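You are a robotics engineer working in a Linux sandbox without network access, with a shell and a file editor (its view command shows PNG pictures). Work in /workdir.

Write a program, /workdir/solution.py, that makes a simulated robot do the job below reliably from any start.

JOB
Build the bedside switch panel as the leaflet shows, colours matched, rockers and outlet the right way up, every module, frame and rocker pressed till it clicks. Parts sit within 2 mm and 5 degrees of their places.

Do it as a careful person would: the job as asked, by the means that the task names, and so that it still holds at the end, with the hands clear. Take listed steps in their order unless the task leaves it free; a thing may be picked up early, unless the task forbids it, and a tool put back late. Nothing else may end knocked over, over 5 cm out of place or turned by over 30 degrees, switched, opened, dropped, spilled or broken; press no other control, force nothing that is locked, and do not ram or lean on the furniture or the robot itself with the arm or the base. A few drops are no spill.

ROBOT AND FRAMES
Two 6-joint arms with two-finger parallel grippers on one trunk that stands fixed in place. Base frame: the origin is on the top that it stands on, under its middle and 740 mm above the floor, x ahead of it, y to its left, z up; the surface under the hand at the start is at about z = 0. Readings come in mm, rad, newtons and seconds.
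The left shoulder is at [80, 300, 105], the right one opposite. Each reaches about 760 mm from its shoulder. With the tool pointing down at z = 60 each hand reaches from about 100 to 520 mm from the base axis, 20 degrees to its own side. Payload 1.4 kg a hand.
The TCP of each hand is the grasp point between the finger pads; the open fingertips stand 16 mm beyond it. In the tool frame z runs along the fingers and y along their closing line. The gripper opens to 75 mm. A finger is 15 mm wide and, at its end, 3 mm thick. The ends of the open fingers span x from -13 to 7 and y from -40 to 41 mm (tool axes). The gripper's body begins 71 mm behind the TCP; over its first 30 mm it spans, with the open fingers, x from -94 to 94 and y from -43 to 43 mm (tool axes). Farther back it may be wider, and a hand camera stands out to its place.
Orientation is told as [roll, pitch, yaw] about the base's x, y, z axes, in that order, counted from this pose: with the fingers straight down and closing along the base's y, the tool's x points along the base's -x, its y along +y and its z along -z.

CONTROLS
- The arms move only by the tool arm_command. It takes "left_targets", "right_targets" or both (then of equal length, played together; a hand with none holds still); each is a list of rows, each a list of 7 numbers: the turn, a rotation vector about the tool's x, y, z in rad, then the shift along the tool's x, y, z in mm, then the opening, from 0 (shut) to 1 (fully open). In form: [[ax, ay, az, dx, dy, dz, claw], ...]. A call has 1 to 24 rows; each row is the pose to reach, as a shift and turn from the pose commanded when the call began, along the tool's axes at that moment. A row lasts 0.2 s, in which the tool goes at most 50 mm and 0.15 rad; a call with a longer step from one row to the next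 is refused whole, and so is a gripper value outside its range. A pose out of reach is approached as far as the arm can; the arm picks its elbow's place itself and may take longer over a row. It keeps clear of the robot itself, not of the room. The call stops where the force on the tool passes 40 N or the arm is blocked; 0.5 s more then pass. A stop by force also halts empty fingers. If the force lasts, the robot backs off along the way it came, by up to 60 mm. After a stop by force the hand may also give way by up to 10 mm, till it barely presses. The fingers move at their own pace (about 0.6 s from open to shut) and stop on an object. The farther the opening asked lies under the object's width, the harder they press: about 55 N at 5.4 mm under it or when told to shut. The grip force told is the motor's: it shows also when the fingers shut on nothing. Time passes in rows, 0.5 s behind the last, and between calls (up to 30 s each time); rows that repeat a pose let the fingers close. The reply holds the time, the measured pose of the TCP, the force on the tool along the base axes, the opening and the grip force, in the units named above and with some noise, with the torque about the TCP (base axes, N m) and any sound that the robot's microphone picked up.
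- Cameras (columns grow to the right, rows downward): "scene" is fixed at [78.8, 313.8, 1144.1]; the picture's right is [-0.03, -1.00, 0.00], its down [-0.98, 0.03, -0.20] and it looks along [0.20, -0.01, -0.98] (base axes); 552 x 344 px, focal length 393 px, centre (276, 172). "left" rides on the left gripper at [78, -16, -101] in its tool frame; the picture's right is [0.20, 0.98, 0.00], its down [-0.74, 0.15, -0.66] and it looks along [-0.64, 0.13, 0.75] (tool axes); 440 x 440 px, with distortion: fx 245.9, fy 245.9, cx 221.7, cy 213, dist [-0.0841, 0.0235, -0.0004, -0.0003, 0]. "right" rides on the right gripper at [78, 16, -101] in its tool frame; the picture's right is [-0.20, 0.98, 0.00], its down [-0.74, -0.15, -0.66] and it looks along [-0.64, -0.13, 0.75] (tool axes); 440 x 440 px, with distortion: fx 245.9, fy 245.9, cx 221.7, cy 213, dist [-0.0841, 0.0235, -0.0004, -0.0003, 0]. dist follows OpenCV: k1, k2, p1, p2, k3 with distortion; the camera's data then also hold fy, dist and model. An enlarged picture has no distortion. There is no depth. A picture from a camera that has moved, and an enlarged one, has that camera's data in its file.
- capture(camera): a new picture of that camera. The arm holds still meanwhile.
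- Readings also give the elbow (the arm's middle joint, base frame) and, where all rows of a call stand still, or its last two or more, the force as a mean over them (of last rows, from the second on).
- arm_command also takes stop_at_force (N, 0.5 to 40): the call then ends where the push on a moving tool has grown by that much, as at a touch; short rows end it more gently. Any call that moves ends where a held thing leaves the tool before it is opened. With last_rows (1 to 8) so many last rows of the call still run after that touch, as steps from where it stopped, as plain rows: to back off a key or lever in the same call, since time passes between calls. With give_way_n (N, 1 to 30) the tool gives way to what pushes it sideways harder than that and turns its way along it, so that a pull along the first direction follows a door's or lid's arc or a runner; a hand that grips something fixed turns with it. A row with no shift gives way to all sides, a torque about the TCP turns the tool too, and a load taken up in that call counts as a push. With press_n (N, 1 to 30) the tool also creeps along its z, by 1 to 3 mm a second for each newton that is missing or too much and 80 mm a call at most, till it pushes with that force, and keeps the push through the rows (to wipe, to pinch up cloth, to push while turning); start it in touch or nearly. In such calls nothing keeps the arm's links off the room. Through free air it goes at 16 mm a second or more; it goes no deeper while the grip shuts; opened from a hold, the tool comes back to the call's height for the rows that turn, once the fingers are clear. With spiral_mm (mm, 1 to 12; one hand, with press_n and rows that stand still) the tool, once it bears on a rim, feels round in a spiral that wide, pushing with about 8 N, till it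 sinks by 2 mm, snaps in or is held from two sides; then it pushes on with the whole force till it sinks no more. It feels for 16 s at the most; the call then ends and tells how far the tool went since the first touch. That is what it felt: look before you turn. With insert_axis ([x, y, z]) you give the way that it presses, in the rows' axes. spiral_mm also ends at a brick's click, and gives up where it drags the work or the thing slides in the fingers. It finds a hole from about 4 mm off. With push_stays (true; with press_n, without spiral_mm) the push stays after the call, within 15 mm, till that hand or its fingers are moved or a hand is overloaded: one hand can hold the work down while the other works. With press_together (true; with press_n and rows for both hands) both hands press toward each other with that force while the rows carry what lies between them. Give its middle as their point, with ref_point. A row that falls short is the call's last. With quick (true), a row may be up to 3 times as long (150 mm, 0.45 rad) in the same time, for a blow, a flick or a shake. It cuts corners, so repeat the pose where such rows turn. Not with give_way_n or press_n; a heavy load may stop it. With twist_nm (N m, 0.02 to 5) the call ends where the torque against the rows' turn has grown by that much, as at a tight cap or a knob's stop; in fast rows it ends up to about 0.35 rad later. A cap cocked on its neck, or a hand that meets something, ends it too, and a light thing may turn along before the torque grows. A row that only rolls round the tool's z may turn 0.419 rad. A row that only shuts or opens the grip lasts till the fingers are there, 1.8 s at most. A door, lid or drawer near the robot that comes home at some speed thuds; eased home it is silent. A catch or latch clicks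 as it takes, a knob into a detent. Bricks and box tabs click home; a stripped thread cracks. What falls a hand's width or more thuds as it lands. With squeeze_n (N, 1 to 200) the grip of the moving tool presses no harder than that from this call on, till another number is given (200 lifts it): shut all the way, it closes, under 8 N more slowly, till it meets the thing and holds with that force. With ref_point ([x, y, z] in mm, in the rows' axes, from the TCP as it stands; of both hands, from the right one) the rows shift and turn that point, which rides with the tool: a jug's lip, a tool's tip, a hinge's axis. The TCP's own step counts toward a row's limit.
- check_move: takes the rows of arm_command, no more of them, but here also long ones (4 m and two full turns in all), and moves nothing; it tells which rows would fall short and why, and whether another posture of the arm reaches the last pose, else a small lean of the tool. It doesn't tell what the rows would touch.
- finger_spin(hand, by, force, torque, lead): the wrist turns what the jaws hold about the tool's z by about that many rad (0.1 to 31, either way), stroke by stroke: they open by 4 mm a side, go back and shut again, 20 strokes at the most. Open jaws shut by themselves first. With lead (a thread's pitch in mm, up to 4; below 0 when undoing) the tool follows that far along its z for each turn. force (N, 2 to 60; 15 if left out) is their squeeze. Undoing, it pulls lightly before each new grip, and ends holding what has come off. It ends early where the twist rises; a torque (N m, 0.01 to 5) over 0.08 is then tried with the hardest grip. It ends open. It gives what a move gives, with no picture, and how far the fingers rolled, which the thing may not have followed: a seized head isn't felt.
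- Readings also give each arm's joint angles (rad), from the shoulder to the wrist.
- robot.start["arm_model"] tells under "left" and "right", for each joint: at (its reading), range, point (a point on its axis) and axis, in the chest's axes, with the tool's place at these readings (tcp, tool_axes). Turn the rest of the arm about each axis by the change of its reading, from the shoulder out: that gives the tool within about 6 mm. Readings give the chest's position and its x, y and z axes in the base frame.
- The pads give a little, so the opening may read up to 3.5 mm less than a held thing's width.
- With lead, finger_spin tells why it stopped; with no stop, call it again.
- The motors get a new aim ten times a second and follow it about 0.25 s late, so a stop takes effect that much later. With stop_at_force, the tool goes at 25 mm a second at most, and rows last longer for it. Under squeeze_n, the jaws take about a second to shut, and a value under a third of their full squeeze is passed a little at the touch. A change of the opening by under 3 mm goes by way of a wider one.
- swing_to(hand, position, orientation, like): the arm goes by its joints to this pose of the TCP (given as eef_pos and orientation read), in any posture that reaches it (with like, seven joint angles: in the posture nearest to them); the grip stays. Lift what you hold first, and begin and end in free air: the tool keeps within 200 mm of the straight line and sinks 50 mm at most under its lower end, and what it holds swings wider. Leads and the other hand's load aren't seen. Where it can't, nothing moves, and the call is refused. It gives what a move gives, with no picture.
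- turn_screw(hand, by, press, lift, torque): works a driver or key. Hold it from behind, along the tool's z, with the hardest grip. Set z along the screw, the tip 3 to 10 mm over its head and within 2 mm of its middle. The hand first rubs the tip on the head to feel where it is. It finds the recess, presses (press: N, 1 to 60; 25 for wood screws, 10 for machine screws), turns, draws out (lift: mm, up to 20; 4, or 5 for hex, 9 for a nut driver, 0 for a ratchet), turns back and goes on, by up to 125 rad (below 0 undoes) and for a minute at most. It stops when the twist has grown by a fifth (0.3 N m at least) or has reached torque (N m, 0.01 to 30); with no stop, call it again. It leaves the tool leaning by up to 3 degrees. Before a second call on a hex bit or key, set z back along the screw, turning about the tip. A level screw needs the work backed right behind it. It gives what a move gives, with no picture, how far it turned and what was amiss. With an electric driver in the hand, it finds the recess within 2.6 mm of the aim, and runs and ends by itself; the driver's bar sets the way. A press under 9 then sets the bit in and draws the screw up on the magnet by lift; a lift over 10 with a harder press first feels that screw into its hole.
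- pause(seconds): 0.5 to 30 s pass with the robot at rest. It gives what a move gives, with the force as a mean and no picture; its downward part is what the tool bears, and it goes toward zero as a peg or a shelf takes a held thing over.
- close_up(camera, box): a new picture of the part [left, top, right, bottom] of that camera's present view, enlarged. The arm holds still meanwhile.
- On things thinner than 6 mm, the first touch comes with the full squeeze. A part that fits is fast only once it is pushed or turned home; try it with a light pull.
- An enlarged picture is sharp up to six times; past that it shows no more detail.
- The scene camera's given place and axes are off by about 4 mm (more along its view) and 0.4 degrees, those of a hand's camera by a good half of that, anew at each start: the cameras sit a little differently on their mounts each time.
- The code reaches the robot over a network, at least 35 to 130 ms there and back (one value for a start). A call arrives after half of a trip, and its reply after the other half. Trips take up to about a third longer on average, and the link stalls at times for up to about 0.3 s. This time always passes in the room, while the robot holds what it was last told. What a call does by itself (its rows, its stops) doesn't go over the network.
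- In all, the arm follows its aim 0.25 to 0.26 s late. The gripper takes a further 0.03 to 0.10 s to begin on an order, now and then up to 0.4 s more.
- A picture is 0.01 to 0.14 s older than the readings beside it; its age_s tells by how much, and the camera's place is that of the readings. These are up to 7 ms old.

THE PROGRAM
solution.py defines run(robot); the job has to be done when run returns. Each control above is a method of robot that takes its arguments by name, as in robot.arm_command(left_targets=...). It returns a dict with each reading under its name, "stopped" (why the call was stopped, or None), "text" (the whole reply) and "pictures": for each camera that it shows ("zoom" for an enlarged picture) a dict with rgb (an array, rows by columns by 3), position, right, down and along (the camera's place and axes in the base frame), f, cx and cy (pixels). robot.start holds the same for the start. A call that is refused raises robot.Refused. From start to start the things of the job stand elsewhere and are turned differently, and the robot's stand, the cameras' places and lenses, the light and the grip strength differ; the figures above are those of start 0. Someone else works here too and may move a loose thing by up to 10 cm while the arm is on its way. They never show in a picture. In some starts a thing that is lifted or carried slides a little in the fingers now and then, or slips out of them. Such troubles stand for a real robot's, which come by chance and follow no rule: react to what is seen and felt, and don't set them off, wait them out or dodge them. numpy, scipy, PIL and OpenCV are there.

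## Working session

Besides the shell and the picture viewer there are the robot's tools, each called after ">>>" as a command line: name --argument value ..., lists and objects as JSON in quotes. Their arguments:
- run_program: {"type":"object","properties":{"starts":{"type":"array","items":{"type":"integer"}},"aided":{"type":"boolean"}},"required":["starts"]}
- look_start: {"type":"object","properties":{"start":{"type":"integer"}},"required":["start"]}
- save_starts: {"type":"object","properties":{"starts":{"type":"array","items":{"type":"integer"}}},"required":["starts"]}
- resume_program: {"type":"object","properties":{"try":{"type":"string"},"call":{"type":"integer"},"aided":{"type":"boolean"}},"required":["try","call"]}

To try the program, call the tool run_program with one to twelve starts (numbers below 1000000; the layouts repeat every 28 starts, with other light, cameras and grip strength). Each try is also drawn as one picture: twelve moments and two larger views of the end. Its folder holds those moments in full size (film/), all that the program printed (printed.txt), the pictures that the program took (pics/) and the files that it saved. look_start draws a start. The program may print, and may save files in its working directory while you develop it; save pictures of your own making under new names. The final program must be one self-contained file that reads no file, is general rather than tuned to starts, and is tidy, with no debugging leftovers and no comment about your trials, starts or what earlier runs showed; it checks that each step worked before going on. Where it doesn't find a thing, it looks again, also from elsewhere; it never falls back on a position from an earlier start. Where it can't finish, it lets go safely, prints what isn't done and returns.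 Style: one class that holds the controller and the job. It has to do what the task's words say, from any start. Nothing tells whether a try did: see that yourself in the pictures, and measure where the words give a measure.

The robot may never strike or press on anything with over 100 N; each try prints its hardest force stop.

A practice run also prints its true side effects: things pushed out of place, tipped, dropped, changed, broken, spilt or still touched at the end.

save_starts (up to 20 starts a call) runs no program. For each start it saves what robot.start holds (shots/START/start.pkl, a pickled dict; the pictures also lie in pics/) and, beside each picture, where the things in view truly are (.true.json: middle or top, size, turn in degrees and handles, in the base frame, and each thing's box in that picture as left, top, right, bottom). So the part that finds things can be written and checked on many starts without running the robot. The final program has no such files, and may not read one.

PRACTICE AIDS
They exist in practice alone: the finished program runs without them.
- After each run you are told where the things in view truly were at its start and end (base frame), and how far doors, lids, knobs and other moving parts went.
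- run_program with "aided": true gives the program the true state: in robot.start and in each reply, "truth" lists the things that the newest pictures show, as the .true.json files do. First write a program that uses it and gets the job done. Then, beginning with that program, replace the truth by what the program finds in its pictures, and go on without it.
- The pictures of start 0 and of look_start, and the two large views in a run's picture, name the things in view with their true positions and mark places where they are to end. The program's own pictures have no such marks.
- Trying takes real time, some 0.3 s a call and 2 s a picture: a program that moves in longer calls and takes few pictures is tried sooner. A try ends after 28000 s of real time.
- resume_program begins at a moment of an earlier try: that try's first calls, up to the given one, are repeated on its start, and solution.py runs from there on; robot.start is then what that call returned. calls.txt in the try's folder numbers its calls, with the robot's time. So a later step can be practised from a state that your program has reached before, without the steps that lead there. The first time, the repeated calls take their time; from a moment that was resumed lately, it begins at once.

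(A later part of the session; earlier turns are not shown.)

```bash
cd /workdir && cat src/p6*
```

```text
    # Choosing grasps and places.

    def effort(self, hand, T, rise, balls, obstacles, blocks=(), force=0.0):
        """How awkward it is to work at T and up to a rise above it; infinite where it can't be done."""
        low = self.aim(hand, T)
        high = None if low is None else self.aim(hand, lifted(T, rise))
        if high is None:
            return np.inf
        tight = min(slack(low), slack(high), slack(low + force * yielding(hand, low, T[:3, 3])) + 0.05)
        room = self.room(hand, low, balls, obstacles, blocks)
        inside = min(self.limits.left - T[1, 3], T[1, 3] - self.limits.right, MARGIN)
        if tight < 0.045 or room.robot < 1.5 or room.blocks < -5 or room.bulk < 6 or room.side < inside - MARGIN - 10:
            return np.inf
        return (3 * lean_of(T) + 8 * max(0, 0.15 - tight) + 0.2 * max(0, 12 - min(room.robot, room.blocks))
                + 3 * max(0, 1.5 - room.blocks) + 0.3 * max(0, -room.side, -room.far))

    def seating(self, hand, part, grip, width, obstacles):
        """The least effort to seat a part with the tool at pose grip on it, and the part's pose in the box then.

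        The fingers must close square on it, and keep off the side on which it has a neighbour.
        """
        tilt, closing = np.arctan2(-grip[2, 0], -grip[2, 2]), np.abs(grip[:3, 1])
        square = closing[1] > 0.995 or (closing[0] > 0.995 and part.size[0] > 40)
        options = [(np.inf, None)]
        if square and -0.48 < tilt < 0.63 and apply(grip, TIP)[:, 2].min() > part.grip - 5:
            for goal in (part.seat @ flat(0, 0, turn * QUARTER) for turn in part.turns):
                if (goal @ grip - part.seat)[0, 3] > -25:
                    effort = self.effort(hand, self.box @ goal @ grip, part.entry + 10, hand_balls(hand, width),
                                         obstacles, force=22)
                    options.append((effort + 3 * abs(tilt), goal))
        return min(options, key=lambda option: option[0])

    def ways(self, part):
        """Each hand and grasp for a part, with the effort that is left once it is held so: by the best way
        (rest), and by way of the table (detour). What has been tried on this part counts against them."""
        ways = []
        for hand in HANDS:
            obstacles = self.obstacles(hand, parked=True)
            for grasp in part.grasps:
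                toll = sum(0.3 + 2 * np.exp(-norm(gap(way.grasp.T, grasp.T)[3:]) / 0.4)
                           for way in part.tried if way.hand == hand) + 0.7 * (hand != self.active)
                ways.append(Record(hand=hand, grasp=grasp, obstacles=obstacles, toll=toll,
                                   rest=toll + self.seating(hand, part, grasp.T, grasp.width, obstacles)[0]))
        least = min(way.rest for way in ways)
        if least == np.inf:
            raise RuntimeError("no hand reaches its place")
        for way in ways:
            way.detour = way.toll + least + REGRASP + FLIP * way.grasp.flips
            way.rest = min(way.rest, way.detour)
        return ways

    def best_way(self, ways, T, blocks, bound=np.inf, skews=SKEWS):
        """The way to pick up a part at T that leaves the least effort in all, if that is under the bound.

        A grasp may be skew, the more so across a narrow side; it then serves only to move the part.
        """
        blocks = [(P, size) for P, size in blocks if norm(P[:2, 3] - T[:2, 3]) < 190 + size[0] / 2]
        ways = [way for way in ways if T[2, :3] @ way.grasp.T[:3, 2] < -0.55]
        best = None
        for (yaw, roll), way in product(skews, ways):
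            rest = way.detour + 1 + 4 * abs(yaw) + 10 * abs(roll) if yaw or roll else way.rest
            G = T @ way.grasp.T
            if rest + 3 * lean_of(G) - abs(3 * roll) >= bound or (way.grasp.width > 22 and (roll or abs(yaw) > 0.5)):
                continue
            pad, along = apply(G, PAD), unit(np.cross(G[:3, 1], UP))
            G = pose(place=pad) @ nudge(flat(0, 0, yaw), np.r_[0, 0, 0, roll * along]) @ pose(place=-pad) @ G
            for spare, toll in ((20, 0), (10, 2)):
                opening = round(min(way.grasp.width + spare + 30 * abs(yaw), OPEN))
                if rest + toll + 3 * lean_of(G) < bound:
                    effort = rest + toll + self.effort(way.hand, G, HOVER, hand_balls(way.hand, opening),
                                                       way.obstacles, blocks)
                    if effort < bound:
                        bound, best = effort, Record(**vars(way), grip=inv(T) @ G, opening=opening, effort=effort)
        return best

    def free_spot(self, hand, ways):
        """How to put the held part down for a better grasp: its pose when let go, and when it has settled."""
        arm, blocks, obstacles = self.arms[hand], self.blocks(), self.obstacles(hand, parked=True)
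        part, grip, balls = arm.load, inv(arm.held), hand_balls(hand, round(self.width(hand) + 18))
        radius, onward = np.hypot(*part.size[:2]) / 2 + 22, min(ways, key=lambda way: way.rest).hand
        spots = [(x, y) for x in np.arange(135, self.limits.far - radius, 35)
                 for y in np.arange(self.limits.right + MARGIN, self.limits.left - MARGIN, 35)
                 if min(block_distance(np.array([(x, y, 5, radius)]), *block) for block in blocks) > 0]
        spots.sort(key=lambda spot: sum(abs(norm(spot - ROOT[user][:2]) - 330) for user in (hand, onward))
                   + 0.3 * norm(spot - (self.box @ part.seat)[:2, 3]))
        for landing in landings(part, grip):
            usable = [way for way in ways if landing.stance[2] @ way.grasp.T[:3, 2] < -0.6]
            least = min(way.rest + 3 * lean_of(landing.stance @ way.grasp.T[:3, :3]) for way in usable)
            best, bound = None, least + 9
            for count, (x, y) in enumerate(spots):
                if best and bound < least + 3 * lean_of(landing.turn @ grip[:3, :3]) + 0.15 * count + 0.3:
                    break
                for yaw in np.arange(0, 2 * np.pi, np.pi / 8):
                    T, settled = (resting(part, rz(yaw) @ R, x, y) for R in (landing.turn, landing.stance))
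                    effort = self.effort(hand, T @ grip, HOVER, balls, obstacles, blocks)
                    if effort + least < bound:
                        effort += abs(self.aim(hand, T @ grip)[5]) / 4
                        way = self.best_way(usable, settled, blocks, bound - effort, SKEWS[:1])
                        best, bound = ((T, settled), effort + way.effort) if way else (best, bound)
            if best:
                return best
        raise RuntimeError("there is no free spot for it")

    # The steps of the job.

    def take(self, part):
        """Picks a part up, unless it turns out to lie otherwise than was thought."""
        way, expected = self.best_way(self.ways(part), part.pose, self.blocks(but=part)), part.pose
        if way is None:
            self.lose(part, apply(expected, part.middle))
            raise RuntimeError("there is no grasp for it")
        hand, arm = way.hand, self.arms[way.hand]
        if not arm.calibrated:
            any(arm.calibrated for _ in self.overviews(4, [hand], self.box[:3, 3]))
            return
        self.make_room(hand)
        part.tried.append(way)
        self.travel(hand, self.reach(hand, lifted(expected @ way.grip, HOVER)), way.opening, HOVER)
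        seen = self.sight_part(hand, part)
        change = None if part.pose is None else gap(expected @ way.grip, part.pose @ way.grip)
        if change is None or norm(change[:3]) > 15 or norm(change[3:]) > 0.25:
            return
        T = seen @ way.grip
        self.settle(hand, lifted(T, 14), tolerance=1.5)
        self.stroke(hand, T, np.linspace(12, 0, 7), 0.8, T[:3, 3])
        if gap(T, self.tool(hand))[2] > 4:
            raise RuntimeError("the fingers met something")
        self.grip(hand, 0)
        if abs(self.width(hand) - way.grasp.width) > 8.5:
            self.grip(hand, way.opening)
            raise RuntimeError("the fingers missed it")
        arm.load, arm.width, arm.source, arm.insertions = part, self.width(hand), seen, 0
        arm.held = arm.taken = inv(self.tool(hand)) @ T @ inv(way.grasp.T)
        self.lose(part, apply(seen, part.middle))
        self.stroke(hand, T, np.linspace(4, HOVER, 4), 0, T[:3, 3])
        self.sight_load(hand, self.surroundings(part, part.last_seen, 100))

    def sight_part(self, hand, part):
        """Measures a loose part from close by; gives its pose as seen from there, if it is found."""
        guess, middle = part.pose, apply(part.pose, part.middle)
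        view = self.look(hand, middle, part.size[1] / 2 + 40)
        if guess[2, 2] == 1:
            sighting = self.recognise(view, part, guess, 4, 0.08)
        else:
            sighting = self.recognise(view, part, guess, 5, 0.12, 0.1)
        if sighting is None:
            view = self.look(hand)
            view.tones = tones(view)
            sighting = self.hunt(view, part, middle, 100)
        if sighting is None:
            return self.lose(part, middle)
        self.note(sighting)
        return sighting.seen

    def sight_load(self, hand, others):
        """Measures how the held part sits in the fingers, where it may have slid; gives the close-up."""
        def attempt(step, shift, turn):
            T = view.tool @ pose(place=PAD) @ nudge(pose(), np.r_[0, 0, 0, step]) @ pose(place=-PAD) @ arm.taken
            covariance = spread(pose(view.tool[:3, :3], T[:3, 3]), shift, turn, apply(view.tool, PAD))
            return fit(view, arm.load.shape, T, covariance, view.fingers + others, limit=300)

        arm = self.arms[hand]
        view = self.look(hand, (self.tool(hand) @ arm.held)[:3, 3], 60 + 0.4 * arm.load.size[1])
        seen = attempt((0, 0, 0), (1.5, 1, 1.5), (0.015, 0.02, 0.015))
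        for step in ((0, 0, 0), (0, 0, 0.2), (0, 0, -0.2), (0, 0.3, 0), (0, -0.3, 0)):
            if seen.score < 0.5 or not any(step):
                slid = attempt(step, (6, 1, 5), (0.03, 0.12, 0.07))
                seen = max(seen, Record(**vars(slid), slid=True), key=lambda s: s.score - 0.06 * hasattr(s, "slid"))
        if seen.score < 0.32:
            arm.insertions += 1
            raise RuntimeError("it doesn't show in the hand")
        arm.held = inv(view.tool) @ seen.T
        arm.taken = arm.held if hasattr(seen, "slid") else arm.taken
        return view

    def put_down(self, hand, spot, settled):
        """Lowers the held part to a spot till it bears on something, and lets go."""
        arm, part = self.arms[hand], self.arms[hand].load
        self.travel(hand, self.reach(hand, lifted(spot @ inv(arm.held), HOVER), lean=True), depth=HOVER)
        with suppress(RuntimeError):
            self.sight_load(hand, self.surroundings(part, spot[:3, 3], 100))
        T = spot @ inv(arm.held)
        self.stroke(hand, T, np.linspace(HOVER - 3, -3, 10), np.linspace(0, 3, 10), spot[:3, 3])
        if gap(T, self.tool(hand))[2] > 8 and spot is not arm.source and len(self.taken_spots) < 3:
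            self.taken_spots.append((flat(*spot[:2, 3]), (70, 70, 36)))
            raise RuntimeError("the spot for it is not free")
        self.stroke(hand, self.tool(hand), [0], 0.5, spot[:3, 3])
        self.let_go(hand, 18)
        part.pose = settled

    def let_go(self, hand, wider):
        self.grip(hand, self.arms[hand].width + wider)
        self.arms[hand].load = None

    def line_up(self, hand, goal, box):
        """Brings the held part just over its place, by close-ups of both; gives the box as seen from there."""
        arm = self.arms[hand]
        for attempt in range(5):
            self.settle(hand, lifted(box @ goal @ inv(arm.held), arm.load.entry + 5))
            view = self.sight_load(hand, [(self.panel(), box)])
            held = view.tool @ arm.held
            seen = fit(view, self.panel(), box, spread(box, 2, 0.01, held[:3, 3]),
                       view.fingers + [(arm.load.shape, held)])
            if seen.score < 0.42:
                raise RuntimeError("the box is not where it was")
            box, miss = seen.T, gap(seen.T @ goal, held)
            if norm(miss[:2]) < 0.5 + 0.1 * attempt and norm(miss[3:]) < 0.03:
                break
        return box

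    def insert(self, hand, goal):
        """Lowers the held part into its place, presses a module in as far as the grip allows, and lets go."""
        arm, part = self.arms[hand], self.arms[hand].load
        arm.insertions += 1
        self.travel(hand, self.reach(hand, lifted(self.box @ goal @ inv(arm.held), part.entry + 16), lean=True))
        view = self.sight_load(hand, [(self.panel(), self.box)])
        box = self.sight_box(view, [(part.shape, view.tool @ arm.held)])
        if box is None:
            self.box_found = False
            raise RuntimeError("the box is not where it was")
        self.clicked, lowest = False, max(part.rim - 6, part.rest - 1)
        heights = np.r_[np.arange(part.entry + 4, lowest, -1.1), lowest, lowest]
        for _ in range(3):
            box = self.line_up(hand, goal, box)
            T, centre = box @ goal @ inv(arm.held), (box @ goal)[:3, 3]
            self.stroke(hand, T, heights, np.r_[np.full(len(heights) - 2, 0.5), 1.5, 3], centre)
            if self.clicked or gap(T, self.tool(hand))[2] < part.rim - 2.5:
                break
            self.stroke(hand, T, [part.rim, part.entry + 5], 0, centre)
        else:
            raise RuntimeError("it doesn't go in")
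        if part.kind == "module":
            self.stroke(hand, T, np.r_[np.linspace(lowest, part.rest, 5), np.linspace(part.rest, 0, 8)],
                        np.r_[np.full(5, 3), np.linspace(4, 24, 8)], centre)
            self.stroke(hand, T, max(gap(T, self.tool(hand))[2], 0), [8, 3, 1], centre)
        self.let_go(hand, 8.5)
        part.placed, part.box = True, box
        self.stroke(hand, T, [6, 12, 18], 0, centre)
        part.seated = self.clicked and part.kind == "module"

    def approach(self, part, box):
        """Brings a hand over a part that lies in its place; gives the hand and its pose on the part."""
        def effort(option):
            hand, grip = option
            T = box @ part.seat @ grip
            return (self.effort(hand, T, 16, hand_balls(hand, part.span), self.obstacles(hand, parked=True), force=25)
                    + (3 * norm(gap(self.tool(hand), T)[3:]) if hand == self.active else 20))

        turns = range(4) if part.size[0] > 40 else (0, 2)
        grips = [finger_pose(turn, tilt, part.face) for turn in turns for tilt in TILTS[:6]]
        hand, grip = min(product(HANDS, grips), key=effort)
        over = lifted(box @ part.seat @ grip, 16)
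        self.make_room(hand)
        step = gap(self.tool(hand), over)
        if norm(step[:2]) > 45 or norm(step[3:]) > 0.45:
            self.travel(hand, self.reach(hand, over), part.span)
        self.move(hand, [self.reach(hand, over)], part.span)
        return hand, grip

    def inspect(self, hand, part):
        """Looks whether a part lies in its place. One that was pressed hard and lies flush is home."""
        guess = lifted(self.box @ part.seat, part.rest / 2)
        view = self.look(hand, guess[:3, 3], 60 + 0.4 * part.size[1])
        box = self.sight_box(view, [(part.shape, guess)])
        if box is None:
            self.box_found = False
            raise RuntimeError("the box is not where it was")
        sighting = self.recognise(view, part, lifted(box @ part.seat, part.rest / 2), 2, 0.05, 0.08)
        if sighting is None:
            self.lose(part, guess[:3, 3])
        elif self.in_place(part, inv(box) @ sighting.seen):
            part.box = box
            part.seated = part.presses > 2 and gap(box @ part.seat, sighting.seen)[2] < 1.5
        else:
            self.note(sighting)

    def press(self, part, force):
        """Presses on a part that lies in its place; without a measure of the box from close by, it looks first."""
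        hand, grip = self.approach(part, self.box if part.box is None else part.box)
        if part.box is None:
            return self.inspect(hand, part)
        T, centre = part.box @ part.seat @ grip, (part.box @ part.seat)[:3, 3]
        self.settle(hand, lifted(T, 14), tolerance=2)
        self.stroke(hand, T, np.r_[np.linspace(12, 3, 5), np.linspace(3, 0, 6)],
                    np.r_[np.zeros(5), np.linspace(3, force, 6)], centre)
        self.stroke(hand, T, [0, 0, 0, 8, 16], [force / 2, force / 5, 0, 0, 0], centre)
        part.presses, part.box, part.seated = part.presses + 1, None, part.seated or self.clicked
        return None

    def deliver(self, hand):
        """Takes the held part to its place, or to the table if it needs another grasp."""
        arm = self.arms[hand]
        ways = self.ways(arm.load)
        effort, goal = self.seating(hand, arm.load, inv(arm.held), round(arm.width), self.obstacles(hand))
        if effort < min(way.detour - way.toll for way in ways) + 1 and arm.insertions < 3:
            self.insert(hand, goal)
        else:
            self.put_down(hand, *self.free_spot(hand, ways))

    def advance(self, part):
        """Takes the next step toward seating a part."""
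        hand, arm = self.active, self.arms[self.active]
        if arm.load and self.width(hand) < arm.width - 8:
            arm.load = None
            self.lose(part, self.tool(hand)[:3, 3] * [1, 1, 0] + 30 * UP)
        if not self.box_found:
            any(self.overviews(6, [hand] if arm.load else HANDS, self.box[:3, 3]))
        elif arm.load:
            self.deliver(hand)
        elif part.placed:
            self.press(part, 30 if part.presses else 22)
        elif part.pose is None:
            self.search(part)
        else:
            self.take(part)

    def choose_frame(self, part):
        """Frames are alike: this gang gets the loose one that lies farthest toward its end of the box."""
        frames = [other for other in self.loose() if other.kind == "frame"]
        other = min(frames, key=lambda frame: (inv(self.box) @ frame.pose)[0, 3], default=part)
        part.pose, part.sighting, other.pose, other.sighting = other.pose, other.sighting, part.pose, part.sighting

    def seat(self, part):
        """Works on a part till it has clicked home, or till too much has gone wrong."""
        self.clicked, troubles = False, 0
        if part.kind == "frame":
            self.choose_frame(part)
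        for _ in range(60):
            try:
                self.advance(part)
            except (RuntimeError, self.robot.Refused) as trouble:
                print(f"{part.name}: {trouble}")
                troubles += 1
            if part.seated or troubles > MOST_TROUBLES:
                break

    def build(self):
        """Seats the parts in their order, and presses again on any that may have been pulled loose meanwhile."""
        for _ in range(3):
            with suppress(RuntimeError, self.robot.Refused):
                self.survey()
                break
        for part in self.parts:
            self.seat(part)
            if not part.seated:
                return
            loosened, self.loosened = self.loosened, []
            for other in self.parts:
                covered = any(top.seated and top.kind == "rocker" and top.seat[0, 3] == other.seat[0, 3]
                              for top in self.parts if other.kind == "module")
                if any(other is one for one in loosened) and not covered:
                    with suppress(RuntimeError, self.robot.Refused):
                        other.box = self.box
                        self.press(other, 22)

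    def finish(self):
        """Puts back what is still held, withdraws, and tells what is left undone."""
        arm = self.arms[self.active]
        for _ in range(3):
            with suppress(RuntimeError, self.robot.Refused):
                if arm.load:
                    self.put_down(self.active, arm.source, arm.source)
                self.park(self.active)
                break
        undone = [part.name for part in self.parts if not part.seated]
        print("Not done: " + ", ".join(undone) if undone else "The panel is built.")


def run(robot):
    builder = PanelBuilder(robot)
    builder.build()
    builder.finish()
```

```bash
cd /workdir && cat tail.py drop.py around.sh lg.sh stats.py sv.py crop.py dev.py; ls; ls tries 2>/dev/null
```

```text
# ---- development logging (not part of the final program)
import pickle, time, traceback, os, sys
np.set_printoptions(precision=2, suppress=True, linewidth=200)
NAMES={'red switch module':'red module','green switch module':'green module','blue switch module':'blue module','yellow switch module':'yellow module','grey switch module':'grey module','outlet module':'outlet','do-not-disturb rocker':'red rocker','make-up-room rocker':'green rocker','bed lamp rocker':'blue rocker','desk lamp rocker':'yellow rocker','master rocker':'grey rocker','switch box':'box'}
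class Dev: f=None; b=None; truth={}; frames=[]; views=[]; calls=0; t=0; fits=[]; depth=0; t0=time.time()
def log(*a):
    Dev.f.write('%4d %5.0f '%(Dev.calls,Dev.t)+'  '*Dev.depth+' '.join(str(x) for x in a)+'\n'); Dev.f.flush()
def note_truth(r):
    if r.get('truth'):
        fr=[t for t in r['truth'] if t['name']=='cover frame']
        Dev.frames=fr or Dev.frames
        for t in r['truth']:
            if t['name'] in NAMES: Dev.truth[NAMES[t['name']]]=t
def vs_truth(name,T):
    if T is None: return 'None'
    t=Dev.truth.get(name)
    if name.startswith('frame') and Dev.frames: t=min(Dev.frames,key=lambda t:norm(np.array(t['centre'][:2])-T[:2,3]))
    s='(%.0f %.0f %.0f %.0fdeg up %.2f)'%(*T[:3,3],np.degrees(yaw_of(T)),T[2,2])
    T=T@pose(place=(0,0,6 if name.startswith('frame') else 5 if 'rocker' in name else 18))
    if t:
        m=90 if name.startswith('frame') else 180 if 'module' in name else 360
        s+=' err %.1f %.1f %.1fdeg foot %.0f tilt %s'%(*(T[:2,3]-t['centre'][:2]),(np.degrees(yaw_of(T))-t['yaw']+m/2)%m-m/2,t['foot_top_z'][0],t['tilt'])
    return s
class Spy:
    def __init__(s,r): s.r=r; s.start=r.start; s.Refused=r.Refused; note_truth(r.start)
    def __getattr__(s,n):
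        def call(**k):
            Dev.calls+=1
            try: r=getattr(s.r,n)(**k)
            except s.Refused as e: log('REFUSED',n,e); raise
            Dev.t=r.get('t',Dev.t); note_truth(r)
            odd={a:b for a,b in r.items() if not a.startswith(('left_','right_','chest')) and 'joints allow' not in a and 'of its own' not in a and a not in ('t','text','pictures','truth','taken','head pan, tilt','stops so far') and b is not None and not (n=='check_move' and 'short' not in r['text'])}
            if odd: log('!',n,str(odd)[:400])
            return r
        return call
_fit,_likeness=fit,likeness
def fit(view,model,guess,cov,others=(),**k):
    r=_fit(view,model,guess,cov,others,**k); g=gap(guess,r.T)
    log('fit v%d n%d score %.2f len %.0f step'%(getattr(view,'no',-1),len(model.points),r.score,r.length),g[:3].round(1),np.degrees(g[3:]).round(1))
    if hasattr(view,'no'): Dev.views[view.no]['fits'].append(dict(T=r.T,guess=guess,cov=cov,n=len(model.points),score=r.score,pixels=getattr(r,'pixels',[]),found=getattr(r,'found',[]),covariance=r.covariance,tool=view.tool,eye=view.T.copy()))
    return r
def likeness(view,part,T):
    r=_likeness(view,part,T); log('likeness',part.name,'%.2f'%r); return r
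def brief(x):
    if isinstance(x,np.ndarray): return '(%.0f %.0f %.0f)'%tuple(x[:3,3]) if x.shape==(4,4) else str(x.round(2))
    if isinstance(x,Record): return getattr(x,'name','v%s'%getattr(x,'no',''))
    return str(x) if isinstance(x,(str,int,float,bool,type(None))) else '.'
def wrap(name,after=None,enter=True):
    f=getattr(PanelBuilder,name,None)
    if f is None: return
    def g(self,*a,**k):
        if enter: log(name,*map(brief,a)); Dev.depth+=1
        try: r=f(self,*a,**k)
        except Exception as e:
            if enter: log('raised',repr(e)[:200])
            raise
        finally:
            if enter: Dev.depth-=1
        if after: after(self,r,*a,**k)
        return r
    setattr(PanelBuilder,name,g)
def a_look(b,v,hand,*a,**k):
    v.no=len(Dev.views); arm=b.arms[hand]
    Dev.views.append(dict(no=v.no,call=Dev.calls,hand=hand,q=b.posture(hand),w=b.width(hand),rgb=v.rgb.astype(np.uint8),f=v.f,centre=v.centre,k=v.k,T=v.T.copy(),mount=v.mount.copy(),tool=v.tool,fits=[],truth=dict(Dev.truth),frames=list(Dev.frames),state=b.state.copy(),doubt=b.doubt.copy(),load=arm.load and arm.load.name,held=getattr(arm,'held',None),seated=[p.name for p in b.parts if p.seated]))
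    d=Dev.views[-1]; cv2.imwrite('view%03d.png'%v.no,d.pop('rgb')[...,::-1])
    log('look v%d'%v.no,hand,'f %.0f'%v.f)
def a_settle(b,r,hand,T,*a,**k):
    g=gap(T,b.tool(hand)); log('settled miss',g[:3].round(1),np.degrees(g[3:]).round(1))
def a_stroke(b,r,hand,T,h,f,p,*a,**k):
    g=gap(T,b.tool(hand)); log('stroke to h %.1f F %.1f: at'%(np.ravel(h)[-1],np.ravel(f)[-1]),g[:3].round(1),np.degrees(g[3:]).round(1),'force',b.reply[hand+'_contact_force'],'w',b.width(hand))
def a_load(b,r,hand,*a,**k):
    arm=b.arms[hand]; g=gap(inv(arm.load.tried[-1].grasp.T),arm.held); log('held off',g[:3].round(1),np.degrees(g[3:]).round(1))
wrap('look',a_look,False); wrap('settle',a_settle,False); wrap('stroke',a_stroke,False); wrap('sight_load',a_load,False)
wrap('learn',lambda b,r,*a:log('box',vs_truth('box',b.box),'errs',np.degrees(b.state[ERRORS[b.active]][:8]).round(1),b.state[ERRORS[b.active]][8:].round()),False)
wrap('recognise',lambda b,r,v,p,*a,**k:log('recognise',p.name,r and '%.2f'%r.merit,vs_truth(p.name,r and r.seen)),False)
wrap('note',lambda b,r,s:log('note',s.part.name,'%.2f'%s.merit,vs_truth(s.part.name,s.part.pose)),False)
wrap('measure_mount',lambda b,r,h:log('mount',b.arms[h].shift),False)
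wrap('grip',lambda b,r,h,o:log('grip',o,'->',b.width(h)),False)
wrap('travel',lambda b,r,h,q,*a,**k:log('travelled',h,q.round(2),b.tool(h)[:3,3].round()),False)
wrap('best_way',lambda b,r,ways,T,bl,*a:a or r and log('way',r.hand,'z',r.grip[:3,2],'y',r.grip[:3,1],'at',r.grip[:3,3].round(),'open',r.opening,'effort %.1f rest %.1f'%(r.effort,r.rest)),False)
for n in ('survey','take','put_down','insert','press','line_up','finish','lose','resync','inspect','search','hunt','deliver','approach','free_spot','scan'): wrap(n)
_run=run
def run(robot):
    Dev.f=open('dev.txt','w')
    try: _run(Spy(robot))
    except Exception: log(traceback.format_exc()); print(traceback.format_exc()[-600:])
    finally:
        log('real time %.0f cpu %.0f'%(time.time()-Dev.t0,time.process_time())); pickle.dump(Dev.views,open('views.pkl','wb'))

# ---- scripted drops (practice only)
class Drop: armed=False; done=set(); P=0.6; rnd=None; b=None; kinds=('module','frame','rocker')
_getattr=Spy.__getattr__
def spy_get(s,n):
    call=_getattr(s,n)
    if n!='arm_command': return call
    def cmd(**k):
        (key,rows),=k.items()
        if not Drop.armed or len(rows)<7: return call(**k)
        Drop.armed=False; hand=key.split('_')[0]; i=int(Drop.rnd.integers(2,len(rows)-2)); w=min(1,(Drop.b.width(hand)+14)/75)
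        rows=[r[:6]+[w if j>=i else r[6]] for j,r in enumerate(rows[:i+3])]
        call(**{key:rows}); r=dict(call(**{key:[[0]*7]*4})); r['stopped']='the held thing left the tool (scripted)'
        log('DROP',Drop.name,'at',r[hand+'_eef_pos'])
        return r
    return cmd
Spy.__getattr__=spy_get
_travel=PanelBuilder.travel
def travel(self,hand,*a,**k):
    load=self.arms[hand].load; Drop.b=self
    if Drop.rnd is None: Drop.rnd=np.random.default_rng(int(abs(self.robot.start['left_eef_pos'][0])*10)+SEED)
    if load and load.name not in Drop.done:
        Drop.done.add(load.name); Drop.armed=load.kind in Drop.kinds and Drop.rnd.random()<Drop.P; Drop.name=load.name
    try: return _travel(self,hand,*a,**k)
    finally: Drop.armed=False
PanelBuilder.travel=travel
def build(self):
    self.survey()
    for part in self.parts:
        if part.kind=='rocker' and not all(p.seated for p in self.parts if p.kind=='module' and p.seat[0,3]==part.seat[0,3]): continue
        self.seat(part); log('RESULT',part.name,part.seated)
        arm=self.arms[self.active]
        if arm.load:
            with suppress(RuntimeError): self.put_down(self.active,arm.source,arm.source)
PanelBuilder.build=build
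SEED=0
_init=PanelBuilder.__init__
def init(self,robot):
    _init(self,robot)
    if tuple(Dev.truth['box']['centre'][:2]) in ((297,110),(285,119),(270,93),(275,103)): Drop.P=0
PanelBuilder.__init__=init
#!/bin/bash
# around.sh run pattern before after [nth]
d=$(ls -d runs/$1* | tail -1); grep -Ev "${X:-likeness}" $d/dev.txt > /tmp/x.txt; n=$(grep -n "$2" /tmp/x.txt | sed -n "${5:-1}p" | cut -d: -f1); sed -n "$((n-$3)),$((n+$4))p" /tmp/x.txt | cut -c1-${W:-150}
#!/bin/bash
# lg.sh run [from] [count] [exclude regex]
d=$(ls -d runs/$1* | tail -1); grep -Ev "${4:-likeness}" $d/dev.txt | tail -n +${2:-1} | head -${3:-100} | cut -c1-${W:-170}
import re,sys,glob,collections,numpy as np
np.set_printoptions(precision=1,suppress=True,linewidth=170)
S=collections.defaultdict(list)
for f in sorted(glob.glob(f'runs/{sys.argv[1]}*/dev.txt')):
    kind=None; n=0; L=open(f).read().split('\n')
    for i,l in enumerate(L):
        m=re.search(r' take (.*)',l)
        if m: name=m[1]; kind='module' if 'module' in name or 'outlet' in name else 'frame' if 'frame' in name else 'rocker'
        if ' insert ' in l: n=0
        if ' line_up ' in l:
            n+=1
            if n>1: print(f[5:-8],l[:12],name,'line_up no',n)
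        m=re.search(r'held off \[(.*)\] \[(.*)\]',l)
        if m: S['held '+kind].append(np.array((m[1]+' '+m[2]).split(),float))
        m=re.search(r'stroke to h (\S+) F (\S+): at \[(.*?)\]',l)
        if m and m[2] in('3.0','22.0','30.0','24.0'): S['stroke %s h%s F%s'%(kind,m[1],m[2])].append(np.array(m[3].split(),float))
        m=re.search(r'recognise .* (\d\.\d\d) .*err (\S+) (\S+) (\S+)deg',l)
        if m and kind: S['hover '+kind].append(np.array([10*float(m[1]),*m.groups()[1:]],float))
        if '!' in l and "{'heard': 'snap'}" not in l and 'stops so far' not in l: print(f[5:-8],l[:150])
for k in sorted(S):
    a=np.array(S[k]); print(k,len(a),'mean',a.mean(0),'min',a.min(0),'max',a.max(0))
"""sv.py run cols scale view numbers... -> v/o.png (overlay of logged fits; suffix r = raw)"""
from dev import *
V=load_views(sys.argv[1]); cols=int(sys.argv[2]); s=float(sys.argv[3]); ims=[]
for a in sys.argv[4:]:
    d=V[int(a.rstrip('r'))]; v=Record(rgb=d['rgb']); k=s*440/max(d['rgb'].shape[:2])
    im=overlay(v,[] if a.endswith('r') else [Record(**f) for f in d['fits']],k,'v%d '%d['no']+' '.join('%.2f'%f['score'] for f in d['fits']))
    c=np.zeros((int(440*s),int(440*s),3),np.uint8); im=im[:len(c),:len(c)]; c[:im.shape[0],:im.shape[1]]=im; ims.append(c)
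while len(ims)%cols: ims.append(ims[0]*0)
cv2.imwrite('v/o.png',np.vstack([np.hstack(ims[i:i+cols]) for i in range(0,len(ims),cols)]))
"""crop.py run:view ... enlarged crop round the first fit, raw over overlay"""
from dev import *
top=[];bot=[]
for a in sys.argv[1:]:
    run,i=a.split(':'); d=load_views(run)[int(i)]; f=d['fits'][0]; P=np.array(f['pixels']); c=(P.min(0)+P.max(0))/2; h=(P.max(0)-P.min(0)).max()/2+10; k=440/(2*h)
    M=np.array([[k,0,220-k*c[0]],[0,k,220-k*c[1]]]); im=cv2.warpAffine(d['rgb'][...,::-1],M,(440,440),flags=cv2.INTER_CUBIC); im=np.clip(im*(220/np.percentile(im,99)),0,255).astype(np.uint8); top.append(im.copy())
    for p,g in zip(P,f['found']): cv2.circle(im,tuple(int(x) for x in (M@np.r_[p,1])*4),4,(0,255,0) if g>.3 else (0,0,255),-1,cv2.LINE_AA,2)
    bot.append(im)
cv2.imwrite('v/o.png',np.vstack([np.hstack(top),np.hstack(bot)]))
"""offline helpers"""
import pickle,json,glob,os,time,sys
from core import *
np.set_printoptions(precision=2,suppress=True,linewidth=170)
NAMES={'red switch module':'red module','green switch module':'green module','blue switch module':'blue module','yellow switch module':'yellow module','grey switch module':'grey module','outlet module':'outlet','do-not-disturb rocker':'red rocker','make-up-room rocker':'green rocker','bed lamp rocker':'blue rocker','desk lamp rocker':'yellow rocker','master rocker':'grey rocker','switch box':'box'}
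def layout(s):
    seen=[]
    for f in glob.glob(f'shots/{s%28}/pics/*.true.json'): seen+=json.load(open(f))['things']
    if os.path.exists('extra.json'): seen+=json.load(open('extra.json')).get(str(s%28),[])
    out={}; fr=set()
    for t in seen:
        T=flat(*t['centre'][:2],np.radians(t['yaw']))
        if t['name']=='cover frame': fr.add((t['centre'][1],t['centre'][0],t['yaw']))
        elif t['name'] in NAMES: out[NAMES[t['name']]]=T
    for k,(y,x,a) in enumerate(sorted(fr,reverse=True)): out[f'frame {k+1}']=flat(x,y,np.radians(a))
    return out
def overlay(view,fits,s=1.5,text=''):
    im=cv2.resize(view.rgb[...,::-1].astype(np.uint8),None,fx=s,fy=s,interpolation=cv2.INTER_CUBIC)
    for r in fits:
        for p,f in zip(getattr(r,'pixels',[]),getattr(r,'found',[])):
            cv2.circle(im,tuple(int(x) for x in (p+.5)*s*4),3,(0,255,0) if f>.3 else (0,0,255),-1,cv2.LINE_AA,2)
    for i,l in enumerate(text.split('\n')): cv2.putText(im,l,(3,14+14*i),0,.45,(0,255,255),1)
    return im
def load_views(run):
    d=sorted(glob.glob(f'runs/{run}*'))[-1]; V=pickle.load(open(d+'/views.pkl','rb'))
    for v in V:
        if 'rgb' not in v: v['rgb']=cv2.imread(d+'/view%03d.png'%v['no'])[...,::-1]
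    return V
def as_view(d):
    rgb=d['rgb'].astype(np.float32)
    v=Record(T=d['T'],f=d['f'],centre=d['centre'],k=d['k'],rgb=rgb,image=cv2.GaussianBlur(rgb,(0,0),0.7),size=np.array(rgb.shape[1::-1]),hand=d['hand'],mount=d['mount'],tool=d['tool'])
    v.hand_shape=shape(hand_solids(d['w'])); v.fingers=[(v.hand_shape,v.tool)]; v.hidden=hidden_by(Record(**{**vars(v),'T':v.mount}),hand_solids(d['w']))
    return v
a.py
around.sh
build.sh
cal.py
core.py
crop.py
dev.py
dims.py
drop.py
exp0.py
extra.json
harvest.py
lg.sh
lib0.py
mk.sh
mont.py
o1.py
o2.py
o3.npy
o3.py
o4.py
old
pics
pr.sh
refine.py
runs
shots
solution.py
src
start0
stats.py
sv.py
t1.py
t2.py
t3.py
t4.py
t5.py
t6.py
tail.py
tools.py
v
vis0.py
x1.py
x2.py
x3.py
```

```bash
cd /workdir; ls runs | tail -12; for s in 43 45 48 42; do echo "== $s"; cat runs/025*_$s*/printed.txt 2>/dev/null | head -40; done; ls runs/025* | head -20
```

```text
024_start39
024_start48
025_start40
025_start41
025_start42
025_start43
025_start44
025_start45
025_start47
025_start48
025_start49
025_start54
== 43
== 45
== 48
== 42
runs/025_start40:
calls.txt
dev.txt
film
film.png
pics
printed.txt
solution.py
view000.png
view001.png
view002.png
view003.png
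view004.png
view005.png
view006.png
view007.png
view008.png
view009.png
view010.png
view011.png
```

```bash
cd /workdir && for s in 43 45 48 42; do echo "== $s"; cat runs/025_start$s/printed.txt | cut -c1-170 | head -40; done
```

```text
== 43
red module: left arm: the held thing left the tool (scripted)
green module: left arm: the held thing left the tool (scripted)
blue module: left arm: the held thing left the tool (scripted)
blue module: the left hand does not reach there
blue module: there is no grasp for it
blue module: the fingers missed it
blue module: left arm: stopped in row 2 (left hand): the arm was blocked (hand on something outside); the commanded pose is now the measured one
blue module: the fingers met something
blue module: there is no grasp for it
blue module: the left hand does not reach there
blue module: there is no grasp for it
blue module: the fingers missed it
yellow module: left arm: the held thing left the tool (scripted)
frame 1: left arm: the held thing left the tool (scripted)
frame 2: left arm: the held thing left the tool (scripted)
frame 3: left arm: the held thing left the tool (scripted)
frame 3: there is no grasp for it
frame 4: left arm: the held thing left the tool (scripted)
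frame 4: left arm: stopped in row 10 (left hand): the held thing left the tool; the commanded pose is now the measured one
red rocker: right arm: the held thing left the tool (scripted)
green rocker: left arm: the held thing left the tool (scripted)
green rocker: the fingers met something
green rocker: left arm: stopped in row 11 (left hand): the held thing left the tool; the commanded pose is now the measured one
yellow rocker: left arm: the held thing left the tool (scripted)
grey rocker: left arm: the held thing left the tool (scripted)
Not done: blue module, blue rocker
== 45
blue module: left arm: the held thing left the tool (scripted)
yellow module: left arm: the held thing left the tool (scripted)
frame 3: right arm: the held thing left the tool (scripted)
frame 4: right arm: the held thing left the tool (scripted)
red rocker: right arm: the held thing left the tool (scripted)
red rocker: the fingers missed it
red rocker: the fingers missed it
red rocker: the fingers missed it
red rocker: the fingers missed it
red rocker: the fingers missed it
red rocker: the fingers missed it
red rocker: the fingers missed it
red rocker: the fingers missed it
red rocker: the fingers missed it
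yellow rocker: right arm: the held thing left the tool (scripted)
Not done: red rocker
== 48
red module: the arm would meet the robot there
blue rocker: right arm: stopped in row 4 (right hand): the held thing left the tool; the commanded pose is now the measured one
blue rocker: the fingers missed it
blue rocker: there is no grasp for it
blue rocker: there is no grasp for it
blue rocker: there is no grasp for it
blue rocker: there is no grasp for it
blue rocker: there is no grasp for it
blue rocker: there is no grasp for it
blue rocker: there is no grasp for it
blue rocker: there is no grasp for it
yellow rocker: the arm would meet the robot there
yellow rocker: the left hand does not reach there
Not done: blue rocker
== 42
green module: left arm: the held thing left the tool (scripted)
green module: the fingers missed it
blue module: left arm: the held thing left the tool (scripted)
blue module: it is nowhere to be seen
blue module: left arm: stopped in row 15 (left hand): the force on the tool passed its limit at 40 N (the readings are from after the stop); the commanded pose is now the
blue module: the fingers met something
yellow module: left arm: the held thing left the tool (scripted)
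grey module: left arm: the held thing left the tool (scripted)
outlet: left arm: the held thing left the tool (scripted)
frame 1: left arm: the held thing left the tool (scripted)
frame 3: left arm: the held thing left the tool (scripted)
frame 4: right arm: the held thing left the tool (scripted)
red rocker: right arm: the held thing left the tool (scripted)
red rocker: left arm: stopped in row 12 (left hand): the force on the tool passed its limit at 46 N (the readings are from after the stop); the commanded pose is now the 
red rocker: the left hand does not reach there
red rocker: the fingers met something
green rocker: left arm: the held thing left the tool (scripted)
blue rocker: right arm: the held thing left the tool (scripted)
yellow rocker: right arm: the held thing left the tool (scripted)
grey rocker: right arm: the held thing left the tool (scripted)
The panel is built.
```

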